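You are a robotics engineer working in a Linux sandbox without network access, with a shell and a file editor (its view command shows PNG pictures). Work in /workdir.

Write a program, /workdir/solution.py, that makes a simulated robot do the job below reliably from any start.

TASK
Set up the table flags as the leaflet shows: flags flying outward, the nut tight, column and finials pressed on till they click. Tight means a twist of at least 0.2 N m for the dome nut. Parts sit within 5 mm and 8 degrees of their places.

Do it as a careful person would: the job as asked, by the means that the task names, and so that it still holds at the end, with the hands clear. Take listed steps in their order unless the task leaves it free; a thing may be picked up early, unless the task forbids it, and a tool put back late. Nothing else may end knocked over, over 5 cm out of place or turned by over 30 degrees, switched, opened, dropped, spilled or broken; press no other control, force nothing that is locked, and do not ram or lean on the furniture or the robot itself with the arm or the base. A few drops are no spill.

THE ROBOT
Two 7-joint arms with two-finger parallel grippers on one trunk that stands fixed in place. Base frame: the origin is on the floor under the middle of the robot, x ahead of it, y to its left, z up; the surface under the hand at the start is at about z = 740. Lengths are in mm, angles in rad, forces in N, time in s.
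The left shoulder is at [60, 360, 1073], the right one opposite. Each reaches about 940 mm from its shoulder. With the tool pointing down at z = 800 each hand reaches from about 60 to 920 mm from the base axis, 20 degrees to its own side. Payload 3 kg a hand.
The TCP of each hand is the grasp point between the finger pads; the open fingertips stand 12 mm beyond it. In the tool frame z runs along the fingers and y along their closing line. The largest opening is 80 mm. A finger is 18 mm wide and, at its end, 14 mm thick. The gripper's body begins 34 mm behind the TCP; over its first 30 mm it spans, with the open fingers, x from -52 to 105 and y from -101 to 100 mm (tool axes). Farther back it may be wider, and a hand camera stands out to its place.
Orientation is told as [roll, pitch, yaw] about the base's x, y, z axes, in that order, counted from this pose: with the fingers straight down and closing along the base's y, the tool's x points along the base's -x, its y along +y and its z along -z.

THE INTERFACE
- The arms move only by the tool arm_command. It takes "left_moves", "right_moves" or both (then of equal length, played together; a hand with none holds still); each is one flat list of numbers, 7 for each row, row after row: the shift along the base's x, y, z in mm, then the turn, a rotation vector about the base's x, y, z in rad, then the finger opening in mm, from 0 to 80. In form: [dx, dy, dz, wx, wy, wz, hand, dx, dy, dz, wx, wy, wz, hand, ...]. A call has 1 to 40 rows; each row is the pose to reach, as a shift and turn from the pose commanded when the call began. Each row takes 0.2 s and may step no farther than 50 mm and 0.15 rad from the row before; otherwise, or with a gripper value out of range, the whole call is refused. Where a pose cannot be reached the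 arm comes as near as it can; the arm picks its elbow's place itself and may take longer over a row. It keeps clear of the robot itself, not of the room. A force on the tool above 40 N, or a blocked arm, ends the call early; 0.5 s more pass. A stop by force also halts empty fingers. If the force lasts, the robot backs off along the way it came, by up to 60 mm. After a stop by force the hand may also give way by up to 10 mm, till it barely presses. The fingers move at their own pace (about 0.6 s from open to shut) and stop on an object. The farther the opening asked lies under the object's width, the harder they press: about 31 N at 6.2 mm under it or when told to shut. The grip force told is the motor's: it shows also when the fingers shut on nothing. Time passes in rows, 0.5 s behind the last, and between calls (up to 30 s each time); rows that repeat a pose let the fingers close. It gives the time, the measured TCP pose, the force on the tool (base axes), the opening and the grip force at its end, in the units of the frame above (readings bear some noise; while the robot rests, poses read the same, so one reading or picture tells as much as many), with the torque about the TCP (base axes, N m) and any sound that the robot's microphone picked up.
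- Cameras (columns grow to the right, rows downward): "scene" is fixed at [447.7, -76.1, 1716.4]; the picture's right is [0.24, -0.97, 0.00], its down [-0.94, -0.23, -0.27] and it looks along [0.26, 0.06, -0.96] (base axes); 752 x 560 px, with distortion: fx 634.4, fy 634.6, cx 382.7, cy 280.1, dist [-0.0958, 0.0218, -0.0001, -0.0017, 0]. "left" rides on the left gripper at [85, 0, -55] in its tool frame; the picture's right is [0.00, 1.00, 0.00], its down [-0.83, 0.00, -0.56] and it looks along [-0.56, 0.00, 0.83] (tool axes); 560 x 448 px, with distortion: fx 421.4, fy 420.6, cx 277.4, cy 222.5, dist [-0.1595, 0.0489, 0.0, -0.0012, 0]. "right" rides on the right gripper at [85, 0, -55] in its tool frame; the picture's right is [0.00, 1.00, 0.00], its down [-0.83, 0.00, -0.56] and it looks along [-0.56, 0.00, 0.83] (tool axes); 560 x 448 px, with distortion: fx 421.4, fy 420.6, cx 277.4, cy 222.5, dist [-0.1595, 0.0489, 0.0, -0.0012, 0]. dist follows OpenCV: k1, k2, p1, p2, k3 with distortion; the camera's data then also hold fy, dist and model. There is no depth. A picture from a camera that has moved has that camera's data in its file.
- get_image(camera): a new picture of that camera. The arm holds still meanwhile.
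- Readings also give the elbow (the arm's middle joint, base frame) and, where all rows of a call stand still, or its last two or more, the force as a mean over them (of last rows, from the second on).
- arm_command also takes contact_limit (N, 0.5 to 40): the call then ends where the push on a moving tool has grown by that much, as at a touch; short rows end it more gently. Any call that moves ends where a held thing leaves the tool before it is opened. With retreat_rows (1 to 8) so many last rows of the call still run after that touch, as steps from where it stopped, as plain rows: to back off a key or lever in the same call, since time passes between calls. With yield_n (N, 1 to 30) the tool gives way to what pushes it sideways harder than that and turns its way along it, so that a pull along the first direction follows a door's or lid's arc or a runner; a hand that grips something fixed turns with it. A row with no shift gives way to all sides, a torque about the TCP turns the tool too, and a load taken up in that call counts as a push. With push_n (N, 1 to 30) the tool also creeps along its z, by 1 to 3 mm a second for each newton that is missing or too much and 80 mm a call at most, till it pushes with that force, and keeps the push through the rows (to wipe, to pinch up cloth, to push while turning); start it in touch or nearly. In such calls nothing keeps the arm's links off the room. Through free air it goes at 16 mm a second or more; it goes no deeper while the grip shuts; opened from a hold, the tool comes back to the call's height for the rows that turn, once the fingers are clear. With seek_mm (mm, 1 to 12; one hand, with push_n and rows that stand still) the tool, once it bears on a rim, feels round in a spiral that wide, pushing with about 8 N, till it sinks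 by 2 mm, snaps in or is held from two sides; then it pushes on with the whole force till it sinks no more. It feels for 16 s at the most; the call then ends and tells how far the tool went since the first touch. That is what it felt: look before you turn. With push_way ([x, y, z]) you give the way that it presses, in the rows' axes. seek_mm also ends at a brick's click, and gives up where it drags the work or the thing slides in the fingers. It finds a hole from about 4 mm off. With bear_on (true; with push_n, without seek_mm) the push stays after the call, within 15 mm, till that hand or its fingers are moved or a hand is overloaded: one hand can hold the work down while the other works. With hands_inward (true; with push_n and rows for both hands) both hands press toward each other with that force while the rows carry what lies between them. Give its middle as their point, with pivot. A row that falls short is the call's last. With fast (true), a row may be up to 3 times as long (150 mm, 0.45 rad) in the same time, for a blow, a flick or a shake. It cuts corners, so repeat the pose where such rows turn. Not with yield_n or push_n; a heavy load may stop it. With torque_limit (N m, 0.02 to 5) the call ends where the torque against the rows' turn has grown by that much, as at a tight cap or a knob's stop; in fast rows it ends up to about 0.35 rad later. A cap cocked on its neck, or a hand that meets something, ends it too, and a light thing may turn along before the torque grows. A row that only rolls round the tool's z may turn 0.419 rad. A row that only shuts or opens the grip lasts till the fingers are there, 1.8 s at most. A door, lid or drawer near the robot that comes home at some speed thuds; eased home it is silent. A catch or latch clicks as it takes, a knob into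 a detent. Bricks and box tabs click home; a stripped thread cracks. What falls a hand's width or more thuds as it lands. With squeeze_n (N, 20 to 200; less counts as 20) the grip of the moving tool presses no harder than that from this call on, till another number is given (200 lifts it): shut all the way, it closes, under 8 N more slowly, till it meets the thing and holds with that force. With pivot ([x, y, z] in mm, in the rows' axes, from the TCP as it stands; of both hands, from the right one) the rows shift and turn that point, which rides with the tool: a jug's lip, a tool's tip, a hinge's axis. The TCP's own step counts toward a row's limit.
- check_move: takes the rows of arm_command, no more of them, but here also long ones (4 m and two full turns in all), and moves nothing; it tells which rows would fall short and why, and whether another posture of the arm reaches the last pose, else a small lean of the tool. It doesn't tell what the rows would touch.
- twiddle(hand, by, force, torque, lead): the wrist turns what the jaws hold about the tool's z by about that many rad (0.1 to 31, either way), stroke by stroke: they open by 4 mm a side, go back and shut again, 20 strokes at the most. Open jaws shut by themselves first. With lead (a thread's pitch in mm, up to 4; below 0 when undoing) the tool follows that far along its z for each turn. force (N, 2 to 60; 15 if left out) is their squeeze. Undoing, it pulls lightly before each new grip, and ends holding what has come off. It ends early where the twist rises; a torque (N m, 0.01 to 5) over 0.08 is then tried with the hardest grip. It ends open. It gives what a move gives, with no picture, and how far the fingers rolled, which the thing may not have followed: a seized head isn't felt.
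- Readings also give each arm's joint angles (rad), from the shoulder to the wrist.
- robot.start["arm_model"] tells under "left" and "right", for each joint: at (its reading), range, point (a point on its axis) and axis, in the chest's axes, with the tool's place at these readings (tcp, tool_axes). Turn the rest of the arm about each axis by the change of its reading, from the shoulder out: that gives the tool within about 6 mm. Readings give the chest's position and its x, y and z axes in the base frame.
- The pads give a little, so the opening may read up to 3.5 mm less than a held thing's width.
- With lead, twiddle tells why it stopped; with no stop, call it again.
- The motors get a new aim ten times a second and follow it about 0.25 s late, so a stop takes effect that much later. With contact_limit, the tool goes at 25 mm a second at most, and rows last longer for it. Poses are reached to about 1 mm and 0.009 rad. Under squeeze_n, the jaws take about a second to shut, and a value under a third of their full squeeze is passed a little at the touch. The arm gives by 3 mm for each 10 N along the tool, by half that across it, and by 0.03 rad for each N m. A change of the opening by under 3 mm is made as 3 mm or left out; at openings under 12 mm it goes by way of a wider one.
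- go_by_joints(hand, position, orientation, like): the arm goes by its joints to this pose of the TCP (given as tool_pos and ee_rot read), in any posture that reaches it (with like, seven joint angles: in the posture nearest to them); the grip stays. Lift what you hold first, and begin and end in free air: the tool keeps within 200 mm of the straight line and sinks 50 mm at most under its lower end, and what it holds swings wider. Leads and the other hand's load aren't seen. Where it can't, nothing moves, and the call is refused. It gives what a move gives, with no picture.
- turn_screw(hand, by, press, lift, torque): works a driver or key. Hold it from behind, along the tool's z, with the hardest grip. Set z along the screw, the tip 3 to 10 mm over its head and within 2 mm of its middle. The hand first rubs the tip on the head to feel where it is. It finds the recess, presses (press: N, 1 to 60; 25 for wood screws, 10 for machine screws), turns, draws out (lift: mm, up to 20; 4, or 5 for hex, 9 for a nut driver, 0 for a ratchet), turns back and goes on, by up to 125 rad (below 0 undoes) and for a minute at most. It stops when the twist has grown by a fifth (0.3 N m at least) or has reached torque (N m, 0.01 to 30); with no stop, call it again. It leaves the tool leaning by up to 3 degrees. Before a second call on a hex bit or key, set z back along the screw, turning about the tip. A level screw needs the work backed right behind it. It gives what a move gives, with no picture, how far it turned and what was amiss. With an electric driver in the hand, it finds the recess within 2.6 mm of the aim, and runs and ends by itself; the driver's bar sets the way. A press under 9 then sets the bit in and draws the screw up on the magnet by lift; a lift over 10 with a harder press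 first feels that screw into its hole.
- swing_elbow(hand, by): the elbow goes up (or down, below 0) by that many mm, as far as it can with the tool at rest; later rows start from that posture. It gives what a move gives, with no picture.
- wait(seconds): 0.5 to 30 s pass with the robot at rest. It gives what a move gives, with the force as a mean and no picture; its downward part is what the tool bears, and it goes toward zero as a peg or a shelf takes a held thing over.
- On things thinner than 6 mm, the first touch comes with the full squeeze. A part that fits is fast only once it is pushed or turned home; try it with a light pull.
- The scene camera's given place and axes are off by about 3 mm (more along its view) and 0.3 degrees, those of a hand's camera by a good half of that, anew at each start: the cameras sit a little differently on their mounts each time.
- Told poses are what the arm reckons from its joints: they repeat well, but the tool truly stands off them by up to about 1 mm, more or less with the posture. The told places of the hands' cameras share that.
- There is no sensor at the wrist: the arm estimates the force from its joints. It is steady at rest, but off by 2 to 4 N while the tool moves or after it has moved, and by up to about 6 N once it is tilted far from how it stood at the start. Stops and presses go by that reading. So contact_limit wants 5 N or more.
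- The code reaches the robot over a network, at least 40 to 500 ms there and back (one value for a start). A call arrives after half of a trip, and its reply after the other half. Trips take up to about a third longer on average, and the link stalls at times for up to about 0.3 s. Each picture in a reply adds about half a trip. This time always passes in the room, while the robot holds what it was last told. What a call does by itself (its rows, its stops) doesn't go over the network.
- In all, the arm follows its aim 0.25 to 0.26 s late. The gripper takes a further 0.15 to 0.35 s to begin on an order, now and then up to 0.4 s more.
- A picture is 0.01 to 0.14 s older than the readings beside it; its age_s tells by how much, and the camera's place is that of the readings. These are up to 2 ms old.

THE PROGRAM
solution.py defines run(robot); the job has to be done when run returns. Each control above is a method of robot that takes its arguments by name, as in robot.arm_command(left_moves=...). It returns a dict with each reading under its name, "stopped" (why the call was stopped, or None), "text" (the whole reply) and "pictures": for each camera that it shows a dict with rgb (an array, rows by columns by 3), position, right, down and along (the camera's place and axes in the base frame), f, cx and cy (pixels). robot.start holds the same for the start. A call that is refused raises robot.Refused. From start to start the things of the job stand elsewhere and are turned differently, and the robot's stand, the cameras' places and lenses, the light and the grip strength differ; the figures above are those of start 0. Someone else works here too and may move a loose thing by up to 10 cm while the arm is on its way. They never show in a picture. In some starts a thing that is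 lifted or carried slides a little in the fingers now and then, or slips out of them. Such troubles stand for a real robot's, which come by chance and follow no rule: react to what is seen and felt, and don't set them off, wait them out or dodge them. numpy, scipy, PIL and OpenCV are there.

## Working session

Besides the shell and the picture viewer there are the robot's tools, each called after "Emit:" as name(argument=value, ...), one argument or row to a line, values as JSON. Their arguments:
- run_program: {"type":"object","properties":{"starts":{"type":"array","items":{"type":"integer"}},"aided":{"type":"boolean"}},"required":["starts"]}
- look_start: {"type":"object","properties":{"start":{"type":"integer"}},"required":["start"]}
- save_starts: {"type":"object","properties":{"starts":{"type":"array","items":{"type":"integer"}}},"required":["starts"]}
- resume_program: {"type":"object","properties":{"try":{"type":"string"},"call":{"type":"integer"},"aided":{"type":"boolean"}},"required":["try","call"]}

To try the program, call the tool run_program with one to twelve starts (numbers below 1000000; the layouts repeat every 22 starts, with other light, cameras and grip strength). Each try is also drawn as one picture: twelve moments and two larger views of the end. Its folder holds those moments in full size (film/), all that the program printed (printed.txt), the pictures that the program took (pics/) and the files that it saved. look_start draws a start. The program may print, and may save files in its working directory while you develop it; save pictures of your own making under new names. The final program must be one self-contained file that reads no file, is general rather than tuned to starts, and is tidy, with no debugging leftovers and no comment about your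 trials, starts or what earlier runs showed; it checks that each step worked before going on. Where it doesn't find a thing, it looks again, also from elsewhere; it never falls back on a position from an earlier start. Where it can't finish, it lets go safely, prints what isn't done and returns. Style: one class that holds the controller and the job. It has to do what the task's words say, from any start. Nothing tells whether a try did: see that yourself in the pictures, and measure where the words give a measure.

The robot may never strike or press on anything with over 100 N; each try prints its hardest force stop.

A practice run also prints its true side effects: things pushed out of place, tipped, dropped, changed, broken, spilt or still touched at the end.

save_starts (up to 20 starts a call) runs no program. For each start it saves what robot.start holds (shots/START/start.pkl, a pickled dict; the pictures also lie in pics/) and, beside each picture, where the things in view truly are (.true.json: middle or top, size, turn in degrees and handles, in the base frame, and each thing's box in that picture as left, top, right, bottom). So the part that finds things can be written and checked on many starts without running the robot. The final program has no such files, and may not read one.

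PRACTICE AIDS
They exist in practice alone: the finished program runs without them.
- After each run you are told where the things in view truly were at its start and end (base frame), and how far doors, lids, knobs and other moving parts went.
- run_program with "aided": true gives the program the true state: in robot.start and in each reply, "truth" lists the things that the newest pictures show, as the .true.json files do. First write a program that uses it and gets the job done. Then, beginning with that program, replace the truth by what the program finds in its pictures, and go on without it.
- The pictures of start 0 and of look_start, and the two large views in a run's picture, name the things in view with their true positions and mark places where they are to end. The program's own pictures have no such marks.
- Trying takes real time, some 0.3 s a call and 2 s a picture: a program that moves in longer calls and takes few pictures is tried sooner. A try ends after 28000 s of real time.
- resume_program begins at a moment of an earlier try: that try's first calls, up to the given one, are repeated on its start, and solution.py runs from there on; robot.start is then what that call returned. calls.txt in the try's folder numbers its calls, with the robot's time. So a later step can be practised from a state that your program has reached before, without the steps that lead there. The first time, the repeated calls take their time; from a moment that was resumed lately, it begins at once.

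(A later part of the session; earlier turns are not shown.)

```bash
cd /workdir && cat src/a_head.py src/g_job.py
```

```text
"""Sets up the table flag stand as its leaflet shows.

Lengths are in mm, angles in degrees unless a name says otherwise, and poses are 4x4 matrices
in the robot's base frame. Things are found by fitting their shapes to the edges in pictures.
"""
from collections import Counter
from contextlib import contextmanager
from functools import partial
from itertools import product
from types import SimpleNamespace as Record

import cv2
import numpy as np
from numpy.linalg import inv, norm
from scipy.spatial import KDTree
from scipy.spatial.distance import cdist
from scipy.spatial.transform import Rotation

TABLE = 740.0
HANDS = ("left", "right")
SIDE = {"left": 1, "right": -1}
OTHER = {"left": "right", "right": "left"}
UP = np.array([0.0, 0.0, 1.0])
SAME = np.eye(4)


def shift(x=0.0, y=0.0, z=0.0):
    pose = np.eye(4)
    pose[:3, 3] = x, y, z
    return pose


def turn(x=0.0, y=0.0, z=0.0):
    """The turn by a rotation vector."""
    return motion([0, 0, 0, x, y, z])


def motion(six):
    """Poses from rows of a shift and a rotation vector."""
    six = np.asarray(six, float)
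    pose = np.tile(SAME, six.shape[:-1] + (1, 1))
    pose[..., :3, :3] = Rotation.from_rotvec(six[..., 3:], degrees=True).as_matrix()
    pose[..., :3, 3] = six[..., :3]
    return pose


def rotation_vector(pose):
    return Rotation.from_matrix(pose[..., :3, :3]).as_rotvec(degrees=True)


def carry(pose, points):
    """The points as moved by a pose, or by each of a stack of poses."""
    if pose.ndim == 3:
        return points @ pose[:, :3, :3].transpose(0, 2, 1) + pose[:, None, :3, 3]
    return np.asarray(points, float) @ pose[:3, :3].T + pose[:3, 3]


def first(items):
    return items[0]


def best_of(found):
    """The best of some scores and poses."""
    return max(found, key=first, default=(0, None))


def heading(vector):
    return np.degrees(np.arctan2(vector[1], vector[0]))


def wrap(angle):
    return (angle + 180) % 360 - 180


def unit(vectors):
    return vectors / np.maximum(norm(vectors, axis=-1, keepdims=True), 1e-9)


def spread(points, count):
    """So many of the points, far apart."""
    chosen, gaps = [], norm(points - points.mean(0), axis=1)
    for _ in range(int(count)):
        chosen.append(points[gaps.argmax()])
        gaps = np.minimum(gaps, norm(points - chosen[-1], axis=1))
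    return np.array(chosen)


def grid(**spans):
    """All small motions with the named coordinates within (reach, step)."""
    axes = []
    for name in ("x", "y", "z", "rx", "ry", "rz"):
        reach, step = spans.get(name, (0, 1))
        axes.append(np.arange(-round(reach / step), round(reach / step) + 1) * float(step))
    return np.stack(np.meshgrid(*axes, indexing="ij"), -1).reshape(-1, 6)


# The hand: the tool pointing down, the camera's mount, and the straight edges of an open pad.
DOWN = turn(y=180)
MOUNT = shift(85, 0, -55) @ turn(y=-34.216) @ turn(z=90)
PAD_EDGES = np.array([[[9, 42, 9.39], [9, 48, 9.55]], [[9, 49.28, 8.5], [9, 49.36, -4]],
                      [[7, 48.34, -5.5], [-7, 48.33, -5.5]], [[-9, 47.5, -5.32], [-9, 42, -5.16]]])

# Boxes round the left hand (the right one is its mirror image) and balls round its wrist, in the tool's frame.
HAND_BOXES = np.array([[[-22, -104, -60], [22, 104, -34]], [[-32, -104, -100], [32, 104, -60]],
                       [[-52, -16, -66], [-20, 16, -34]], [[66, -18, -88], [112, 18, -40]],
                       [[20, -18, -100], [90, 18, -60]], [[-35, 0, -150], [35, 92, -100]],
                       [[-20, -85, -126], [20, 0, -100]]], float)
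WRIST_BALLS = np.array([[0, 0, z] for z in (-120, -150, -180, -210, -250)], float)
SHOULDER = {h: np.array([60.0, 360 * SIDE[h], 1073]) for h in HANDS}
UPPER_ARM, FOREARM, WRIST_BACK, WRIST_ASIDE = 326.6, 392.8, 207, 88
PARK = {h: shift(380, 360 * SIDE[h], 1090) @ DOWN for h in HANDS}
SURVEY = ((510, 300, 10, 0), (510, 70, 10, 0), (790, 70, -27, 180), (790, 270, -27, 180))  # x, y, lean, yaw

# Pictures: the mix of channels in which edges are sought, the slope of a faint edge, and how a loose thing may move.
TONES = np.array([[0.33, 0.34, 0.33], [0.9, 0, -0.9], [0.5, -1, 0.5]], np.float32).T
FAINT = 0.3
ON_TABLE = (20, 20, 0.001, 0.001, 0.001, 20)

# The kit: where parts sit on the base, whose front is its -y side, and on the holders.
STEPS = ("column", "yoke", "nut", "left pole", "right pole", "left flag", "right flag", "left finial", "right finial",
         "sign")
BASE_SEATS = {"column": shift(0, 12, 18), "yoke": shift(0, 12, 63), "nut": shift(0, 12, 75), "sign": shift(0, -34, 18)}
POLE_SEAT = shift(44.8, 0, 5.6) @ turn(y=12)  # on the yoke
COLLAR_TOP, POLE_SHOULDER = 100.0, 178.0
HOLDER_SOCKET = {h: shift(45 * SIDE[h], 48, 12) for h in HANDS}
HOLDER_PIN = {h: shift(50 * SIDE[h], -5, 12) @ turn(z=90 + 90 * SIDE[h]) for h in HANDS}
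HOLDER_SLOT = shift(0, -52, 12)
PERIOD = {"column": 90, "yoke": 180, "sign": 180, "nut": 1, "finial": 1, "pole": 1}

# How each kind of part is held and put in: where it is gripped, the opening on the way to it, how far above its seat
# it can first touch, and under which height it has gone in.
HANDLING = {"base": Record(spot=(0, 12, 26), opening=26),
            "column": Record(spot=(0, 0, 31.5), opening=36, mouth=14, home=7),
            "yoke": Record(spot=(0, 0, 8), opening=36, mouth=21, home=4),
            "nut": Record(spot=(0, 0, 8), opening=41, mouth=9, home=7.5),
            "pole": Record(spot=(0, 0, 160), opening=22, mouth=34, home=15),
            "flag": Record(spot=(0, 0, 60), opening=28, mouth=90, home=15),
            "finial": Record(spot=(0, 0, 9.5), opening=29, mouth=12, home=6),
            "sign": Record(spot=(0, 0, 35.5), opening=22, mouth=11, home=6)}
OTHER_SPOTS = {"yoke": [(1, shift(-16)), (1, shift(8))], "finial": [(4, shift(z=4.5))], "sign": [(8, shift(-31))]}
TIP_SPOTS = {"column": [(shift(z=40), [0]), (shift(z=62), range(0, 90, 15))], "nut": [(shift(z=13), [0])],
             "yoke": [(POLE_SEAT @ shift(z=27), range(0, 360, 20))], "finial": [(shift(z=19), [0])]}
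TRIALS = ((0, 0), (1.3, 0), (-1.3, 0), (0, 1.3), (0, -1.3), (0, 0), (2.7, 0), (-2.7, 0), (4.4, 0), (-4.4, 0),
          (1.5, 1.5), (-1.5, -1.5), (6.3, 0), (-6.3, 0))  # along and across the pads

# Fallen parts: the turns about x and z in which they come to rest, the flat one first; where they are gripped from the
# side, how far the fingertips reach past that spot, and the shifts of the spot that do for moving them about.
RESTS = {"column": [(90, 0), (0, 0)], "yoke": [(93, 0), (45, 0), (0, 0)], "nut": [(90, 0), (126, 0), (0, 0)],
         "finial": [(91, 0), (0, 0)], "pole": [(roll, 0) for roll in (92, 88, 99, 81, 108, 72)],
         "flag": [*product((90, -90), (-2, -20, 20)), *product((0, 30, -30, 55, -55), [0])],
         "sign": [(roll, 0) for roll in (90, 108, 72, 45, 0)]}
ACROSS, FACES = turn(y=-90), [turn(z=180) @ turn(x=a) for a in (90, -90)]
LYING = {"column": Record(spots=[shift(z=9) @ ACROSS], reach=7, opening=36, shifts=(-12, 15, 38)),
         "yoke": Record(spots=[POLE_SEAT @ shift(z=18) @ turn(z=a) @ ACROSS for a in (90, -90)], reach=6.5, opening=33,
                        shifts=(16,)),
         "nut": Record(spots=[shift(z=-4) @ ACROSS], reach=8, opening=38, shifts=(10, 20)),
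         "pole": Record(spots=[shift(z=94) @ ACROSS], reach=5.3, opening=25, shifts=(-75, -50, -25, 25, 50, 75)),
         "flag": Record(spots=[shift(70, 0, 37.5) @ face for face in FACES], reach=3, opening=80, shifts=(-25, 35, 70)),
         "finial": Record(spots=[shift(z=-4) @ ACROSS], reach=5.5, opening=25, shifts=(12, 24)),
         "sign": Record(spots=[turn(z=a) @ shift(36, 0, 18) @ face for a in (0, 180) for face in FACES], reach=2.7,
                        opening=48, shifts=(36, 72))}
THREAD, TWIST = 2190, 0.3  # the nut's turn from the top of its thread down, and the N m that it is tightened with
BRUSH = -3  # the least gap to plan with, as the arm is a little slimmer than its boxes and balls
LOW = TABLE + 64  # the tool stays under this height with the base


class Mishap(Exception):
    """A step went wrong, and the table has to be looked at again."""


class FlagStandJob:
    """The controller of the two arms and the job that they do."""

    def __init__(self, robot):
        self.robot = robot
        self.opening = {h: 80.0 for h in HANDS}
        self.offset = {h: np.zeros(3) for h in HANDS}  # from told tool places to those of the cameras
        self.mount = {h: MOUNT for h in HANDS}
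        self.held = {h: None for h in HANDS}
        self.tool, self.table_colour = {}, {}
        self.things = self.make_things()
        self.corner = None  # of the table, at the front right
        self.site = None  # where the base is to stand
        self.giver = None  # the hand that holds a part out to the other, with the points that it takes up
        self.turned, self.tight = 0, False  # the nut
        self.sweeps = 0
        self.reading, self.heard, self.idle = None, "", 0.0
        self.note(robot.start)

    # ------------------------------------------------------------- taking and putting

    def grip(self, thing, plan):
        """Shuts the fingers on a thing as planned, after close looks at it."""
        hand, opening = plan.hand, self.opening_for(thing)
        self.accept(thing, 1, plan.source)
        above = self.drawn_back(hand, thing.pose @ plan.grasp, thing)
        self.travel(hand, above, opening=opening)
        views = []
        for back in (20, 0):
            views.append(self.photograph(hand))
            if not self.refresh(thing, views) and not self.giver and not thing.fitted:
                self.glide(hand, above)
                raise self.lose(thing, "is not where it was")
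            goal = thing.pose @ plan.grasp @ shift(z=-back)
            if self.feel(hand, goal, 10, 4):
                if norm((self.tool[hand] - goal)[:3, 3]) > 2.5:
                    self.glide(hand, above)
                    raise Mishap(f"the hand touched something on its way to the {thing.name}")
                self.ease_off(hand, -goal[:3, 2], 0)
        self.set_fingers(hand, 0)
        if not 3.5 < self.reading[hand + "_width"] < opening - 3:
            self.let_go(hand, opening, above)
            raise Mishap(f"the fingers missed the {thing.name}")

    def pick(self, thing, plan):
        """Takes a thing as planned, from where it rests or from the other hand."""
        hand, giver = plan.hand, self.giver
        if self.held[hand] is thing:
            return
        self.grip(thing, plan)
        miss = inv(self.tool[hand]) @ thing.pose @ plan.grasp
        thing.grip = thing.taken = motion([miss[0, 3], 0, miss[2, 3], 0, rotation_vector(miss)[1], 0]) @ inv(plan.grasp)
        self.held[hand], thing.tries = thing, 0
        if giver:
            self.held[giver.hand] = self.giver = None
            try:
                self.set_fingers(giver.hand, LYING[thing.kind].opening)
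            finally:
                self.withdraw(giver.hand)
            return
        start = self.tool[hand]
        if self.feel(hand, shift(*self.lift_out(thing) * self.way_up(thing.pose)) @ start, 20, 3):
            self.feel(hand, start, 20, 3)
            self.let_go(hand, self.opening_for(thing), self.drawn_back(hand, start, thing))
            raise Mishap(f"the {thing.name} sticks")

    def let_go(self, hand, opening, away):
        """Opens the fingers and draws the hand away."""
        if self.held[hand]:
            self.held[hand].grip = self.held[hand] = None
        self.set_fingers(hand, opening)
        self.glide(hand, away, 0.6)

    def ease_off(self, hand, axis, idle):
        """Backs off along the axis till the tool barely presses."""
        excess = self.push(hand, axis) - idle - 2
        if excess > 2:
            self.send(hand, [shift(*0.3 * excess * axis) @ self.tool[hand]])

    def put_down(self, hand, thing, pose, ceiling=1200):
        """Stands the held thing on the table."""
        self.travel(hand, shift(z=self.lift_out(thing)) @ pose @ inv(thing.grip), ceiling)
        self.feel(hand, shift(z=-1.5 - 2 * (thing.kind == "base")) @ pose @ inv(thing.grip), 10, 1.5)
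        self.ease_off(hand, UP, 0)
        self.let_go(hand, HANDLING[thing.kind].opening, self.drawn_back(hand, self.tool[hand], thing))
        thing.pose = pose
        if not self.refresh(thing, [self.photograph(hand)]):
            raise self.lose(thing, "does not stand where it was put")

    def lay_down(self, hand):
        """Lowers the held thing over the table till it touches something, and lets go of it."""
        thing = self.held[hand]
        inward = np.maximum(self.corner + 50 - carry(thing.pose, thing.points)[:, :2].min(0), 0)
        if inward.any() and thing.kind != "base":
            self.travel(hand, shift(*inward) @ self.tool[hand])
        while self.tool[hand][2, 3] > TABLE and not self.feel(hand, shift(z=-120) @ self.tool[hand], 8, 4):
            continue
        self.ease_off(hand, UP, 0)
        self.let_go(hand, min(self.reading[hand + "_width"] + 16, 80), shift(z=50) @ self.tool[hand])
        raise self.lose(thing, "had to be laid down")

    def plan_aside(self, thing, keep_off=()):
        """A plan to move a part to a free place near the robot, away from the given points too, or None."""
        lies, rest = self.lies(thing), SAME
        if lies:
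            roll, pitch = RESTS[thing.kind][0]
            side = 1 if thing.pose[2, 1] > 0 else -1
            rest = turn(x=side * roll) @ turn(z=side * pitch)
            rest = shift(*-carry(rest, thing.middle)[:2], -carry(rest, thing.points)[:, 2].min()) @ rest
        with self.imagining(None if lies else len(STEPS)):
            stand = self.obstacles([thing] * lies)
        spots = grid(x=(105, 15), y=(375, 15), rz=(180 if lies else thing.period // 2, 45)) + [645, 0, TABLE, 0, 0, 0]
        spots = spots[norm(spots[:, :3] - thing.pose[:3, 3], axis=1).argsort()]
        feet = carry(motion(spots), spread(carry(rest, thing.points) * [1, 1, 0], 8))[..., :2]
        points = np.concatenate([carry(t.pose, t.points) for t in self.known([thing])] + [stand, *keep_off])
        room = np.min([KDTree(points[:, :2]).query(feet)[0], self.inland(feet) - 10,
                       KDTree(points[points[:, 2] > TABLE + 70, :2]).query(feet)[0] - 30], (0, 2))
        makeshift, grasps = None, (self.side_grasps if lies else self.grasps)(thing, rough=True)
        for wanted, nearest in product((45, 30, 15), (30, None)):
            free = spots[room > wanted][:nearest]
            poses = motion(spread(free, 30 if lies else 10 + thing.period // 9)) @ rest if len(free) else []
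            while len(poses) and (plan := self.plan(thing, poses, grasps=grasps)):
                with self.imagining(None if lies else STEPS.index(thing.name)):
                    thing.pose = plan.target
                    if (self.plan_offer if lies else self.plan_fitting)(thing):
                        return plan
                makeshift = makeshift or plan
                poses = poses[norm((poses - plan.target)[:, :2, 3], axis=1) > (20 if lies else 120)]
< truncated lines 299-456 >
        stops = [self.site] + [shift(x, self.site[1, 3], TABLE) @ turned for x in (710, 670, 630) if x < base.pose[0, 3] - 20]
        for stop in stops:
            plan = self.base_way(stop)
            if plan:
                self.pick(base, plan)
                self.put_down(plan.hand, base, stop, LOW)
                return
            plan = self.base_way(stop, small)
            if plan:
                nearest = min(small, key=lambda t: cdist(carry(t.pose, t.points[::9])[:, :2], plan.swept[:, :2]).min())
                self.set_aside(nearest, [plan.swept, carry(self.site, base.points)])
                return
        raise Mishap("the base cannot be moved")

    def fetching_cost(self, thing):
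        """How hard it is to get hold of a small part where it is now."""
        best, points = np.inf, self.obstacles([thing])
        sources = [thing.pose @ spin for spin in self.spins(thing)]
        for (cost, grasp), hand in product(self.grasps(thing, rough=True), HANDS):
            best = cost + self.easiest(hand, thing, sources, grasp, points, self.lift_out(thing), best - cost)[0]
        return best

    def fetching_costs_later(self, thing):
        """How hard that will be before each of the steps to come, up to the part's own."""
        costs = []
        for steps in range(sum(t.fitted for t in self.known()), STEPS.index(thing.name) + 1):
            with self.imagining(steps):
                costs.append(self.fetching_cost(thing))
        return costs

    def awkward_part(self):
        """A small part that would be hard to get at in its turn and is best fetched now, or None."""
        for thing in sorted(self.small_parts(), key=lambda t: STEPS.index(t.name)):
            with self.imagining(STEPS.index(thing.name)):
                plan = self.plan_fitting(thing)
            if plan and (plan.cost < 14 or thing.taken is not None):
                continue
            if self.fetching_cost(thing) < min(self.fetching_costs_later(thing)) + 2 and self.plan_aside(thing):
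                return thing
        return None

    # ------------------------------------------------------------------ fitting parts

    def line_up(self, hand, thing, spin):
        """Looks at the held thing and its seat from two sides, and returns the seat."""
        height = shift(z=HANDLING[thing.kind].mouth + 14)
        views = []
        for aside in (-34, 34):
            tool = self.seat(thing)[1] @ spin @ height @ inv(thing.grip)
            points, load = self.obstacles([thing]), (thing.boxes, thing.grip)
            free = [pose for pose in (tool @ shift(y=aside), tool @ shift(y=aside / 2))
                    if self.clearance(hand, pose, self.reading[hand + "_width"], points, load) > 5
                    and self.strain(hand, pose, slack=5) < np.inf]
            self.travel(hand, (free + [tool])[0])
            views.append(self.photograph(hand))
            slid = self.refit_grip(hand, thing, views[-1:])
        self.refit_grip(hand, thing, views[-1:] if slid else views)
        if thing.kind == "nut" and not self.plan_fitting(thing):
            raise Mishap("the nut has slid in the fingers")
        support = self.seat(thing)[0]
        if not self.refresh(support, views):
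            raise Mishap(f"the {support.name} is not where it was")
        return self.seat(thing)[1] @ spin

    def lower(self, hand, thing, seat):
        """Feels the held thing down onto its seat, and returns how far above it the thing stopped."""
        mouth = HANDLING[thing.kind].mouth
        for height in (mouth + 8, mouth + 5, mouth + 3):
            self.idle = self.push(hand, seat[:3, 2])
            if self.feel(hand, seat @ shift(z=height) @ inv(thing.grip), 9):
                return (inv(seat) @ thing.pose)[2, 3]
        self.idle = self.push(hand, seat[:3, 2])
        end = 3 if thing.kind == "sign" else -1.5
        for height, step in ((mouth - 5, 1), (5, 4 if mouth > 30 else 1), (end, 1)):
            if height < (inv(seat) @ thing.pose)[2, 3] and self.feel(hand, seat @ shift(z=height) @ inv(thing.grip), 7, step):
                break
        return (inv(seat) @ thing.pose)[2, 3]

    def press(self, hand, thing, seat, most):
        """Presses the held thing along its seat's axis with growing force, and tells whether it clicked."""
        axis = seat[:3, 2]
        for _ in range(30):
            force = self.push(hand, axis) - self.idle
            if "snap" in self.heard or force > most or (inv(seat) @ thing.pose)[2, 3] < -4:
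                break
            self.send(hand, [shift(*-(1.5 if force < most - 6 else 0.7) * axis) @ self.tool[hand]])
        return "snap" in self.heard

    def insert(self, hand, thing, spin):
        """Puts the held thing into its seat, feeling round where it lands on the rim, and returns the seat."""
        handling = HANDLING[thing.kind]
        for attempt, (along, across) in enumerate(TRIALS):
            if attempt % 5 == 0:
                seat = self.line_up(hand, thing, spin)
            closing = self.tool[hand][:3, 1]
            aim = shift(*along * np.cross(closing, seat[:3, 2]) + across * closing) @ seat
            above, self.heard = aim @ shift(z=handling.mouth + 12) @ inv(thing.grip), ""
            if self.lower(hand, thing, aim) > handling.home:
                self.press(hand, thing, aim, 8)
            is_in = (inv(aim) @ thing.pose)[2, 3] <= handling.home
            if not is_in:
                self.glide(hand, above)
            if "snap" not in self.heard and self.refit_grip(hand, thing, [self.photograph(hand)]) \
                    and (not is_in or norm((inv(aim) @ thing.pose)[:2, 3]) > 8):
                self.feel(hand, above, 15, 4)
                raise Mishap(f"the {thing.name} has slid in the fingers")
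            if is_in:
                return aim
        raise Mishap(f"the {thing.name} does not go in")

    def roll(self, hand, angle, step=22, sink=0, **options):
        """Turns the upright tool clockwise as it sinks, and returns how far it came and whether it was stopped."""
        start, rows = self.tool[hand], int(abs(angle) / step) + 1
        stopped = self.send(hand, [shift(z=-share * sink) @ start @ turn(z=share * angle)
                                   for share in np.arange(1, rows + 1) / rows], **options)
        return self.attitude(hand, start)[1] - self.attitude(hand, self.tool[hand])[1], stopped

    def screw_on(self, hand):
        """Runs the nut in the fingers down its thread, stroke by stroke, till it has thrice borne the twist."""
        top = self.tool[hand][:3, 3] + min(self.turned, THREAD) / 360 * UP
        middle = self.attitude(hand, self.tool[hand])[2] - 45 * SIDE[hand]
        most, stops = max(self.turned, THREAD) + 500, 0
        while stops < 3:
            if self.reading[hand + "_width"] < 15:
                self.turned = 0
                raise self.lose(self.things["nut"], "has come off its thread")
            if self.turned > most:
                raise Mishap("the nut does not get tight")
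            room = self.attitude(hand, self.tool[hand])[1] - (middle - 138)
            if stops or room < 30:
                self.set_fingers(hand, 36)
                back = 20 if stops and room < 240 else 276 - room
                self.roll(hand, -back)
                room += back
                self.glide(hand, shift(*top - min(self.turned, THREAD) / 360 * UP) @ turn(z=middle - 138 + room) @ DOWN)
                self.set_fingers(hand, 0)
            slack = THREAD - 100 - self.turned
            angle, step = (min(room, slack), 22) if slack > 20 and not stops else (min(room, 60), 3)
            angle, stopped = self.roll(hand, angle, step, angle / 360, torque_limit=TWIST)
            self.turned, stops = self.turned + angle, (stops + 1) * stopped
        if self.turned < THREAD - 500:
            raise Mishap("the nut jams on its thread")
        self.tight = True

    def tighten(self, hand=None):
        """Screws the nut tight, with the hand that is on it or else with a new grip."""
        if hand is None:
            nut = self.things["nut"]
            nut.pose = self.seat(nut)[1] @ shift(z=max(THREAD - self.turned, 0) / 360 + 0.5)
            plan = self.plan_fitting(nut)
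            if plan is None:
                raise Mishap("no hand can get at the nut")
            self.grip(nut, plan)
            hand = plan.hand
        try:
            self.screw_on(hand)
        finally:
            self.let_go(hand, HANDLING["nut"].opening, shift(z=42) @ self.tool[hand])
        self.look_at_stand()

    def install(self, thing):
        """Fits a part to the stand, or moves it to where that can be done."""
        plan = self.plan_fitting(thing)
        if plan is None:
            self.set_aside(thing)
            return
        hand, spin = plan.hand, inv(self.seat(thing)[1]) @ plan.target
        self.pick(thing, plan)
        seat = self.insert(hand, thing, spin)
        clicked = thing.kind not in ("column", "finial") or self.press(hand, thing, seat, 32)
        axis = seat[:3, 2]
        self.ease_off(hand, axis, self.idle)
        if not clicked and not self.feel(hand, shift(*25 * axis) @ self.tool[hand], 5, 1):
            raise Mishap(f"the {thing.name} does not click")
        self.held[hand] = thing.grip = None
        thing.on, thing.pose = self.seat(thing)
        thing.fitted = True
        if thing.kind == "nut":
            self.tighten(hand)
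            return
        self.let_go(hand, 13 if thing.kind == "sign" else HANDLING[thing.kind].opening, shift(*42 * axis) @ self.tool[hand])
        if not self.refresh(thing, [self.photograph(hand)]):
            raise self.lose(thing, "is not in its place")

    def straighten(self, flag):
        """Turns a flag outward by shutting the fingers on its cloth where the cloth should be."""
        seat, points, options = self.seat(flag)[1], self.obstacles([flag]), []
        for hand, yaw, tilt in product(HANDS, (0, 180), (-24, -12, 0, 12, 24)):
            tool = seat @ shift(42, 0, 75) @ turn(y=tilt) @ turn(z=yaw) @ DOWN
            gap = self.clearance(hand, tool, 76, points)
            options.append((self.strain(hand, tool) - min(gap, 15) if gap > 2 else np.inf, hand, tool))
        cost, hand, tool = min(options, key=first)
        if cost == np.inf:
            raise Mishap(f"no hand can turn the {flag.name}")
        self.travel(hand, tool @ shift(z=-45), opening=76)
        if not self.feel(hand, tool, 6, 4):
            self.set_fingers(hand, 4)
        self.let_go(hand, 40, tool @ shift(z=-45))

    # ---------------------------------------------------------------------- the job

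    def stray_flags(self):
        """The fitted flags that do not fly outward."""
        flags = [self.things[hand + " flag"] for hand in HANDS]
        return [flag for flag in flags if flag.fitted and abs(heading((inv(self.seat(flag)[1]) @ flag.pose)[:, 0])) > 5]

    def give_up_hold(self, thing):
        """Gets a thing out of the hand: onto a free place if that can be done, else right where it is."""
        hand = self.holding(thing)
        if self.giver:
            self.giver = None
            self.glide(hand, self.upright(hand, self.tool[hand]))
        elif thing.kind != "base" and thing.tries < 5 and self.plan_aside(thing):
            self.set_aside(thing)
            return
        self.lay_down(hand)

    def advance(self):
        """Does the next thing that there is to do, and tells whether the job is done."""
        base, due, held = self.things["base"], self.due(), self.held["left"] or self.held["right"]
        if self.site is None:
            left, right = (self.things[hand + " finial"] for hand in HANDS)
            left.pose, right.pose = sorted((left.pose, right.pose), key=lambda pose: -pose[1, 3])
            self.site = self.choose_site()
        if self.things["column"].fitted:
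            self.site = base.pose
        placed = norm((base.pose - self.site)[:2, 3]) < 6 and norm(rotation_vector(inv(self.site) @ base.pose)) < 5
        if held and (held.tries > 2 or held is base):
            self.give_up_hold(held)
        elif held:
            (self.install if placed and held is due else self.set_aside)(held)
        elif fallen := next(filter(self.lies, self.known()), None):
            self.hold_out(fallen)
        elif self.things["nut"].fitted and not self.tight:
            self.tighten()
        elif awkward := self.awkward_part():
            self.set_aside(awkward)
        elif not placed:
            self.place_base()
        elif due:
            self.install(due)
        else:
            self.look_at_stand()
            for flag in self.stray_flags():
                self.straighten(flag)
            return not self.stray_flags()
        return False

    def look_again(self):
        """Finds out how things stand, at the start or after a mishap."""
        held = self.held["left"] or self.held["right"]
        if not held:
            if self.giver:
                giver, self.giver = self.giver, None
                self.withdraw(giver.hand)
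            self.survey()
        elif self.giver:
            self.travel(OTHER[self.giver.hand], PARK[OTHER[self.giver.hand]])
        elif held is self.due() and held.tries < 3:
            self.look_at_stand()

    def clear_hands(self):
        """Lets go of what is held and parks both hands."""
        for hand in sorted(HANDS, key=lambda hand: self.held[hand] is not None):
            for _ in range(4):
                try:
                    if self.held[hand]:
                        self.held[hand].tries += 2
                        self.give_up_hold(self.held[hand])
                    self.travel(hand, PARK[hand])
                    break
                except (Mishap, self.robot.Refused) as mishap:
                    print(mishap)

    def run(self):
        unsure, mishaps = True, Counter()
        try:
            for _ in range(70):
                try:
                    if unsure:
                        self.look_again()
                    unsure = False
                    if self.advance():
                        break
                except (Mishap, self.robot.Refused) as mishap:
                    print(mishap)
                    unsure = True
                    mishaps[str(mishap)] += 1
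                    for thing in filter(None, self.held.values()):
                        thing.tries += 1
                    if mishaps[str(mishap)] > 4:
                        break
        finally:
            self.clear_hands()
        undone = [f"the {name} is not fitted" for name in STEPS if not self.things[name].fitted]
        undone += ["the nut is not tight"] * (not self.tight)
        undone += [f"the {flag.name} does not fly outward" for flag in self.stray_flags()]
        print("Not done: " + ", ".join(undone) if undone else "The table flags are set up.")
```

```bash
cd /workdir && sed -n 108,272p src/g_job.py
```

```text
                        return plan
                makeshift = makeshift or plan
                poses = poses[norm((poses - plan.target)[:, :2, 3], axis=1) > (20 if lies else 120)]
        return makeshift if thing.moves < 2 else None

    def set_aside(self, thing, keep_off=()):
        plan = self.plan_aside(thing, keep_off)
        if plan is None:
            raise Mishap(f"no hand can move the {thing.name}")
        self.pick(thing, plan)
        self.put_down(plan.hand, thing, plan.target)
        thing.moves += 1

    # ------------------------------------------------------------------ fallen parts

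    def offer_pose(self, hand, thing, grasp):
        """Where the tool holds a thing upright for the other hand, if it has this grip on it from the side."""
        points, x = self.obstacles([thing]), self.corner[0] + 55
        below = (np.abs(points[:, 0] - x) < 150) & (np.abs(points[:, 1] - 110 * SIDE[hand]) < 260)
        tool = turn(z=-90 * SIDE[hand] - heading(grasp[:, 2])) @ grasp
        tool[:3, 3] = x, 0, points[below, 2].max(initial=TABLE + 30) + 140
        return tool

    def as_giver(self, hand, tool, width):
        """The hand with points all through it and its wrist, as the other hand has to mind them."""
        boxes = np.r_[self.hand_boxes(hand), self.finger_boxes(width), [[[-90, -90, -280], [90, 90, -150]]]]
        shares = grid(x=(6, 1), y=(6, 1), z=(6, 2))[:, None, :3] / 12 + 0.5
        return Record(hand=hand, points=carry(tool, (boxes[:, 0] + shares * np.ptp(boxes, axis=1)).reshape(-1, 3)))

    def plan_offer(self, thing):
        """The best plan to take up a thing that lies so that the other hand can take it over, or None."""
        points, plans, best = self.obstacles([thing]), [], (np.inf, None)
        sources = [thing.pose @ spin for spin in self.spins(thing) + [shift(z=75) @ turn(x=180)] * (thing.kind == "flag")]
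        for hand, (cost, grasp) in product(HANDS, self.side_grasps(thing)):
            taking, source = self.easiest(hand, thing, sources, grasp, points, self.lift_out(thing), np.inf)
            offer = self.offer_pose(hand, thing, grasp)
            if source is not None and offer[0, 0] < 0.5:
                plans.append(Record(cost=cost + taking, hand=hand, grasp=grasp, source=source, offer=offer))
        for plan in sorted(plans, key=lambda plan: plan.cost):
            if plan.cost < best[0] - 15:
                with self.imagining():
                    self.giver = self.as_giver(plan.hand, plan.offer, LYING[thing.kind].opening - 8)
                    thing.pose = plan.offer @ inv(plan.grasp)
                    passing = self.plan_fitting(thing) if thing.kind not in TIP_SPOTS else \
                        self.plan(thing, [thing.pose], grasps=self.grasps(thing, rough=True))
                if passing:
                    best = min(best, (plan.cost + passing.cost, plan), key=first)
        return best[1]

    def hold_out(self, thing):
        """Takes up a thing that lies and holds it upright for the other hand, or first lays it where that can be done."""
        plan = self.plan_offer(thing)
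        if plan is None or (plan.cost > 12 and not thing.moves and self.plan_aside(thing)):
            self.set_aside(thing)
            return
        self.pick(thing, plan)
        self.travel(plan.hand, self.upright(plan.hand, plan.offer))
        try:
            self.glide(plan.hand, plan.offer, 0.7)
        except Mishap:
            self.glide(plan.hand, self.upright(plan.hand, plan.offer))
            raise
        self.giver = self.as_giver(plan.hand, self.tool[plan.hand], self.reading[plan.hand + "_width"])

    # ------------------------------------------------------------------- the base

    @contextmanager
    def imagining(self, steps=None):
        """Lets poses be changed for a thought, first as if so many steps were done, and then puts them back."""
        poses, held, giver = [(thing, thing.pose) for thing in self.things.values()], self.held, self.giver
        try:
            if steps is not None:
                self.held, self.giver = dict.fromkeys(HANDS), None
                self.move_to(self.things["base"], self.site)
                for thing in (self.things[name] for name in STEPS[:steps]):
                    thing.pose = self.seat(thing)[1]
            yield
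        finally:
            self.held, self.giver = held, giver
            for thing, pose in poses:
                thing.pose = pose

    def small_parts(self):
        return [t for t in self.known() if t.kind in TIP_SPOTS and not t.fitted]

    def plan_fitting(self, thing):
        """The best hand and grip to take a thing to its seat, or None."""
        seat = self.seat(thing)[1]
        ignore = [self.things[name] for name in ("nut", "yoke", "column")] if thing.kind == "sign" else []
        grasps = self.grasps(thing)[:1] if thing.kind == "nut" else None
        if grasps and self.holding(thing) and np.abs((thing.grip @ grasps[0][1] - SAME) * [25, 25, 25, 1])[:3, 2:].max() > 1.5:
            return None
        return self.plan(thing, [seat], lift=HANDLING[thing.kind].mouth + 15, grasps=grasps, ignore=ignore)

    def rehearse(self, site):
        """What it would cost to put up poles, flags and sign with the base at this site."""
        cost = 0
        with self.imagining():
            for thing in self.small_parts():
                thing.pose = None
            self.things["base"].pose = site
            for thing in (self.things[name] for name in STEPS):
                if thing.pose is not None:
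                    plan = self.plan_fitting(thing)
                    if plan is None:
                        return np.inf
                    cost += plan.cost
                thing.pose = self.seat(thing)[1]
        return cost

    def choose_site(self):
        """A pose for the base, facing the robot, at which both arms can do all the steps."""
        base, small = self.things["base"], self.small_parts()
        fixed = self.obstacles([base, *small])
        middle = np.mean([self.things[hand + " holder"].pose[1, 3] for hand in HANDS])
        sites = []
        for x, y, *_, yaw in grid(x=(60, 20), y=(80, 20), rz=(30, 15)):
            site = shift(670 + x, middle + y, TABLE) @ turn(z=yaw - 90)
            nut = carry(site @ BASE_SEATS["nut"], [0, 0, 13.5])
            reach = min(self.strain(hand, shift(*nut) @ DOWN) for hand in HANDS)
            if self.least_gap(base.boxes, site, fixed) > 10 and reach < np.inf \
                    and norm(fixed[fixed[:, 2] > nut[2] + 25, :2] - nut[:2], axis=1).min() > 122:
                in_way = sum(self.least_gap(base.boxes, site, carry(t.pose, t.points)) < 14 for t in small)
                sites.append((reach + 6 * in_way + abs(x - 20) / 20 + abs(y) / 20 + abs(yaw) / 10, site))
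        sites.sort(key=first)
        awkward = [thing for thing in small if self.fetching_cost(thing) > 28]
        best = np.inf, None
        for tried, (cost, site) in enumerate(sites):
            if tried >= (30 if awkward else 10) and best[1] is not None:
                break
            self.site = site
            cost += self.rehearse(site)
            for thing in awkward:
                if cost < best[0]:
                    cost += min(self.fetching_cost(thing), *self.fetching_costs_later(thing), 60)
            best = min(best, (cost, site), key=first)
        if best[1] is None:
            raise Mishap("there is no room for the stand")
        return best[1]

    def base_way(self, site, but=()):
        """A plan to carry the base low over the table to a site and the room it sweeps, or None."""
        base = self.things["base"]
        with self.imagining():
            for thing in but:
                thing.pose = None
            plans = [self.plan(base, [site], [hand], grasps=[grasp]) for hand in HANDS for grasp in self.grasps(base)]
            for plan in sorted(filter(None, plans), key=lambda plan: plan.cost)[:4]:
                start, goal = (shift(z=self.lift_out(base)) @ pose @ plan.grasp for pose in (base.pose, site))
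                path = self.route(plan.hand, start, goal, 10, self.obstacles([base]), (base.boxes, inv(plan.grasp)), LOW)
                if path:
                    ways = [self.way(plan.hand, a, b)[0] for a, b in zip([start] + path, path)]
                    plan.swept = np.concatenate([carry(at(share) @ inv(plan.grasp), base.points[::3])
                                                 for at in ways for share in np.linspace(0, 1, 12)])
                    return plan
        return None

    def place_base(self):
        """Takes the base one stage nearer to its site, or a small part out of its way."""
        base, small = self.things["base"], self.small_parts()
        turned = turn(z=heading(base.pose[:, 0]))
        stops = [self.site] + [shift(x, self.site[1, 3], TABLE) @ turned for x in (710, 670, 630) if x < base.pose[0, 3] - 20]
        for stop in stops:
            plan = self.base_way(stop)
            if plan:
```

```bash
cd /workdir && cat src/e_move.py src/f_look.py
```

```text
    # ------------------------------------------------------------------- moving

    def set_tool(self, hand, tool):
        self.tool[hand] = tool
        if self.held[hand]:
            self.held[hand].pose = tool @ self.held[hand].grip

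    def note(self, reply):
        """Takes in the readings of a reply."""
        self.reading = reply
        self.heard += "".join(line for line in reply["text"].splitlines() if line.startswith("heard"))
        for hand in HANDS:
            tool = shift(*reply[hand + "_tool_pos"] + self.offset[hand])
            tool[:3, :3] = Rotation.from_euler("xyz", reply[hand + "_ee_rot"]).as_matrix()
            self.set_tool(hand, tool @ DOWN)

    def send(self, hand, poses, **options):
        """Moves the tool through the poses, a row each, and tells whether something stopped it."""
        start = self.tool[hand]
        rows = [[*(pose - start)[:3, 3], *np.radians(rotation_vector(pose @ inv(start))), self.opening[hand]]
                for pose in poses]
        self.note(self.robot.arm_command(**{hand + "_moves": np.ravel(rows).tolist()}, **options))
        thing = self.held[hand]
        if thing and (self.reading[hand + "_width"] < 2.5 or "left the tool" in str(self.reading["stopped"])):
            raise self.lose(thing, "slipped out of the fingers")
        return bool(self.reading["stopped"])

    def glide(self, hand, goal, pace=1.0):
        """Moves straight to a pose, easing in and out."""
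        at, length, angle = self.way(hand, self.tool[hand], goal)
        rows = max(length / 28, angle / 4.8, np.sqrt(length) / 2) / pace
        legs = int(rows // 38) + 1
        eased = 0.5 - 0.5 * np.cos(np.linspace(0, np.pi, int(rows / legs) + 3)[1:])
        for leg in range(legs):
            drift = self.tool[hand] @ inv(at(leg / legs))
            if self.send(hand, [drift @ at((leg + share) / legs) for share in eased]):
                raise Mishap(f"the {hand} arm was stopped on its way")
        if norm((self.tool[hand] - goal)[:3, 3]) > 12:
            raise Mishap(f"the {hand} arm fell short")

    def feel(self, hand, goal, limit=7, step=2.0):
        """Moves slowly to a pose nearby, and tells whether it touched something on the way."""
        at, length, angle = self.way(hand, self.tool[hand], goal)
        rows = int(min(max(length / step, angle / 3), 39)) + 1
        return self.send(hand, [at((i + 1) / rows) for i in range(rows)], contact_limit=limit)

    def set_fingers(self, hand, opening):
        if opening != self.opening[hand]:
            self.opening[hand] = opening
            self.send(hand, [self.tool[hand]] * 2)

    def travel(self, hand, goal, ceiling=1200, opening=None):
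        """Takes the hand to a pose round all known things, after parking the other hand."""
        other = OTHER[hand]
        if goal is not PARK[hand] and not self.giver and norm((self.tool[other] - PARK[other])[:3, 3]) > 20:
            self.travel(other, PARK[other])
        thing = self.held[hand]
        if opening is not None:
            self.set_fingers(hand, opening)
        path = self.route(hand, self.tool[hand], goal, self.reading[hand + "_width"], self.obstacles([thing]),
                          thing and (thing.boxes, thing.grip), ceiling)
        if path is None:
            raise Mishap(f"the {hand} arm has no free way")
        for pose in path:
            self.glide(hand, pose, 0.7 if thing else 1)

    def withdraw(self, hand):
        """Takes a hand that points sideways back to its parking place."""
        self.glide(hand, self.tool[hand] @ shift(z=-60), 0.6)
        self.glide(hand, shift(*PARK[hand][:3, 3] - self.tool[hand][:3, 3]) @ self.tool[hand] @ shift(z=110))
        self.glide(hand, PARK[hand])

    def push(self, hand, axis):
        """With what force the tool presses against the axis."""
        return np.dot(self.reading[hand + "_force"], axis)

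    # ------------------------------------------------------------------ keeping track

    def riders(self, thing):
        """The thing and all that stands on it."""
        return [thing] + [rider for t in self.known() if t.on is thing for rider in self.riders(t)]

    def move_to(self, thing, pose):
        """Notes a new pose of a thing, and so of all that stands on it."""
        if thing.pose is not None:
            for rider in self.riders(thing)[1:]:
                rider.pose = pose @ inv(thing.pose) @ rider.pose
        thing.pose = pose

    def lose(self, thing, how):
        """Notes that a thing has to be looked for anew, and returns the mishap."""
        if self.holding(thing):
            self.held[self.holding(thing)] = thing.grip = None
        thing.lost_at, thing.moves = thing.pose, 0
        if thing.kind != "base":
            thing.pose, thing.on, thing.fitted = None, None, False
        return Mishap(f"the {thing.name} {how}")

    def seat(self, thing):
        """The part that a thing is put on, and its pose there."""
        hand, base = thing.name.split()[0], self.things["base"]
        if thing.kind == "pole":
            yoke = self.things["yoke"]
            flip = 180 * (yoke.pose[:3, 0] @ base.pose[:3, 0] * SIDE[hand] > 0)
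            return yoke, yoke.pose @ turn(z=flip) @ POLE_SEAT
        if thing.kind in ("flag", "finial"):
            pole = self.things[hand + " pole"]
            outward = heading(-SIDE[hand] * base.pose[:3, 0] @ pole.pose[:3, :3])
            return pole, pole.pose @ turn(z=outward) @ shift(z=COLLAR_TOP if thing.kind == "flag" else POLE_SHOULDER)
        return base, base.pose @ BASE_SEATS[thing.kind]

    def storage(self, thing):
        """The pose of a pole, a flag or the sign in the holder that it comes in."""
        hand = "left" if thing.kind == "sign" else thing.name.split()[0]
        places = {"pole": HOLDER_SOCKET[hand], "flag": HOLDER_PIN[hand], "sign": HOLDER_SLOT}
        return self.things[hand + " holder"].pose @ places[thing.kind]

    def due(self):
        """The part that is to be fitted next, or None."""
        return next((self.things[name] for name in STEPS if not self.things[name].fitted), None)

    def settle(self, thing, views, pose):
        """The score and the corrected pose of a thing that should be about there."""
        if thing.kind == "pole" and pose[2, 2] > 0.9:
            frame, near, freedom = pose @ shift(z=15), grid(rx=(4, 0.2), ry=(4, 0.2)), (0.7, 0.7, 0.001, 3, 3, 0.001)
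        elif thing.kind == "flag" and pose[2, 2] > 0.9:
            frame, near, freedom = pose, grid(x=(4, 1), y=(4, 1), rz=(20, 1)), ON_TABLE
        else:
            frame, freedom = shift(*carry(pose, thing.middle)), ON_TABLE
            swing = 0 if thing.period == 1 and pose[2, 2] > 0.9 else min(8, 200 / thing.radius)
            near = grid(x=(5, 0.7), y=(5, 0.7), rz=(swing, swing / 4 or 1))
        start = self.best_nearby(thing, pose, views, frame, near)[1] @ inv(pose)
        parts = [(thing, start @ pose)] + [(t, start @ pose @ inv(thing.pose) @ t.pose) for t in self.known()
                                           if t.on is thing and t.kind in ("column", "yoke")]
        pose = self.fit(parts, views, start @ frame, freedom) @ start @ pose
        return self.judge(thing, pose, views), pose

    def accept(self, thing, score, pose):
        """Notes the pose of a thing if its score is good enough, and tells whether it is."""
        thing.score = score
        if score > thing.enough:
            self.move_to(thing, pose)
            if self.holding(thing):
                thing.grip = inv(self.tool[self.holding(thing)]) @ pose
        return score > thing.enough

    def refresh(self, thing, views):
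        """Corrects the pose of a thing, and tells whether the views show it."""
        return self.accept(thing, *self.settle(thing, views, thing.pose))

    def refit_grip(self, hand, thing, views):
        """Measures how the held thing sits in the fingers, and tells whether it has slid."""
        tool, grasp = self.tool[hand], inv(thing.taken)
        views = [Record(**{**vars(view), "tool": tool, "pose": tool @ self.mount[hand]}) for view in views]
        firm = tool @ thing.taken
        frame = firm @ shift(*carry(grasp, [0, 0, 5.5])) @ turn(z=heading(grasp[:, 1]) - 90)
        swivel = 8 if thing.kind == "flag" else 0.01
        sag = np.clip(carry(inv(frame) @ firm, thing.middle)[0], -16, 16)
        sunk = frame @ shift(z=-8) @ turn(y=sag) @ inv(frame) @ firm
        score, slid = self.hunt(thing, sunk, views, frame, (0.8, 0.1, 10, 0.2, 10 + abs(sag) / 2, swivel), 3)
        firm = self.best_nearby(thing, firm, views, frame, grid(rz=(swivel, 0.3)))[1]
        firm = self.fit([(thing, firm)], views, frame, (0.3, 0.2, 0.3, 0.5, 0.5, 0.3)) @ firm
        thing.score = self.judge(thing, firm, views)
        has_slid = score > thing.score + 0.1
        thing.grip = inv(tool) @ (slid if has_slid else firm)
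        if has_slid:
            thing.taken, thing.score = thing.grip, score
        self.set_tool(hand, tool)
        return has_slid

    def sweep(self):
        """Views of the whole table from both hands, each time from somewhat different places."""
        views = []
        nearer, aside = ((0, 0), (40, -60), (0, 70))[self.sweeps % 3]
        self.sweeps += 1
        for hand in HANDS:
            taken = []
            for x, y, lean, yaw in SURVEY:
                place = shift(x + np.sign(lean) * nearer, (y + aside) * SIDE[hand], 1090)
                self.travel(hand, place @ turn(y=lean) @ turn(z=yaw) @ DOWN)
                self.set_fingers(hand, 80)
                taken.append(self.photograph(hand))
            if hand not in self.table_colour:
                self.calibrate(hand, taken)
            views += taken
        return views

    def views_of(self, point, distance, but=()):
        """Up to two views of a point, each from another side, by the hand that holds something if there is one."""
        options, views = [], []
        for hand in [hand for hand in HANDS if self.held[hand]] or HANDS:
            load = self.held[hand]
            points = self.obstacles([load])
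            for yaw, lean, farther in product(range(0, 360, 30), (-15, 0, 15, 30), (0, 60, 120)):
                tool = turn(z=yaw) @ turn(y=lean) @ DOWN
                tool = shift(*point - carry(tool @ MOUNT, (distance + farther) * np.array([0, -0.12, 1]))) @ tool
                cost = self.strain(hand, tool) + abs(lean) / 20 + farther / 15
                if cost < np.inf and self.clearance(hand, tool, 80, points, load and (load.boxes, load.grip)) > 15 \
                        and self.in_sight(Record(hand=hand, tool=tool, pose=tool @ MOUNT), point[None], [load, *but])[0]:
                    options.append((cost, hand, yaw, tool))
        while options and len(views) < 2:
            _, hand, yaw, tool = min(options, key=first)
            self.travel(hand, tool)
            if not self.held[hand]:
                self.set_fingers(hand, 80)
            views.append(self.photograph(hand))
            options = [option for option in options if option[1] == hand and abs(wrap(option[2] - yaw)) >= 90]
        return views

    def locate(self, thing, views):
        """Finds a thing anywhere in the views, standing as it came, and tells whether it did."""
        hand = thing.name.split()[0]
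        guesses, found = [] if thing.pose is None else [thing.pose], []
        if thing.kind in ("pole", "sign"):
            guesses.append(self.storage(thing))
        elif thing.kind == "leaflet":
            found = self.search(thing, views, around=shift(1200) @ turn(z=-90), reach=500, swing=35)
        elif thing.kind == "flag":
            found = self.search(thing, views, shift(z=12))
        elif thing.kind != "holder":
            found = self.search(thing, views)
        elif thing.pose is None:
            pin = self.things[hand + " flag"].pose
            guesses.append(self.best_nearby(thing, pin @ inv(HOLDER_PIN[hand]), views, pin, grid(rz=(30, 1)))[1])
        else:
            found = self.search(thing, views, around=thing.pose, reach=130, swing=30)
        return self.accept(thing, *best_of(found + [self.settle(thing, views, pose) for pose in guesses]))

    def find_again(self, thing, views):
        """Finds a lost part, on its seat or wherever and however it lies, and tells whether it did."""
        seated = self.settle(thing, views, self.seat(thing)[1]) if thing is self.due() else (0, None)
        found = self.search_fallen(thing, views, around=thing.lost_at, reach=200)
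        if thing.kind in ("pole", "flag", "sign"):
            found.append(self.settle(thing, views, self.storage(thing)))
        if best_of(found + [seated])[0] < 1.5 * thing.enough:
            found += self.search_fallen(thing, views)
        score, pose = best_of(found)
        if seated[0] > max(score, 1.5 * thing.enough):
            thing.on, thing.fitted = self.seat(thing)[0], True
            return self.accept(thing, *seated)
        if pose is not None and pose[2, 2] < 0.99:
            thing.pose = pose
            views = views + self.views_of(carry(pose, thing.middle), 120 + thing.radius, [thing])
            thing.pose = None
            score, pose = best_of(self.search_fallen(thing, views, around=pose @ shift(*thing.middle), reach=thing.radius))
        if score and thing.period == 1:
            pose = pose @ turn(z=heading(pose[2]))
        return self.accept(thing, 1.3 * score, pose)

    def refresh_stand(self, views):
        """Corrects the poses of the fitted parts, from the bottom up."""
        for thing in (self.things[name] for name in STEPS):
            if thing.fitted:
                thing.pose = self.seat(thing)[1]
                if thing.kind not in ("column", "nut"):
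                    self.refresh(thing, views)

    def look_at_stand(self):
        """Looks at the base from close by, and corrects its pose and those of the parts on it."""
        base = self.things["base"]
        top = max(carry(t.pose, t.points)[:, 2].max() for t in self.riders(base)) - TABLE
        views = self.views_of(carry(base.pose, 0.45 * top * UP), 200 + 0.5 * top, self.riders(base))
        if not self.locate(base, views):
            raise self.lose(base, "is not to be seen")
        self.refresh_stand(views)

    def survey(self):
        """Looks over the table and finds everything."""
        views = self.sweep()
        if self.corner is None:
            self.measure_table(views)
        for kind in ("leaflet", "base", "flag", "holder", "pole", "sign", "yoke", "finial", "nut", "column"):
            for thing in self.things.values():
                if thing.kind != kind or thing.fitted or (kind in RESTS and thing.lost_at is not None):
                    continue
                if not self.locate(thing, views):
                    if thing.pose is None or kind == "base":
                        raise Mishap(f"the {thing.name} is not to be seen")
                    if kind in RESTS:
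                        print(self.lose(thing, "is not where it was"))
            if kind == "base":
                self.refresh_stand(views)
        for thing in self.things.values():
            if thing.pose is None and not self.find_again(thing, views):
                raise Mishap(f"the {thing.name} is not to be seen")
            thing.lost_at = None
```

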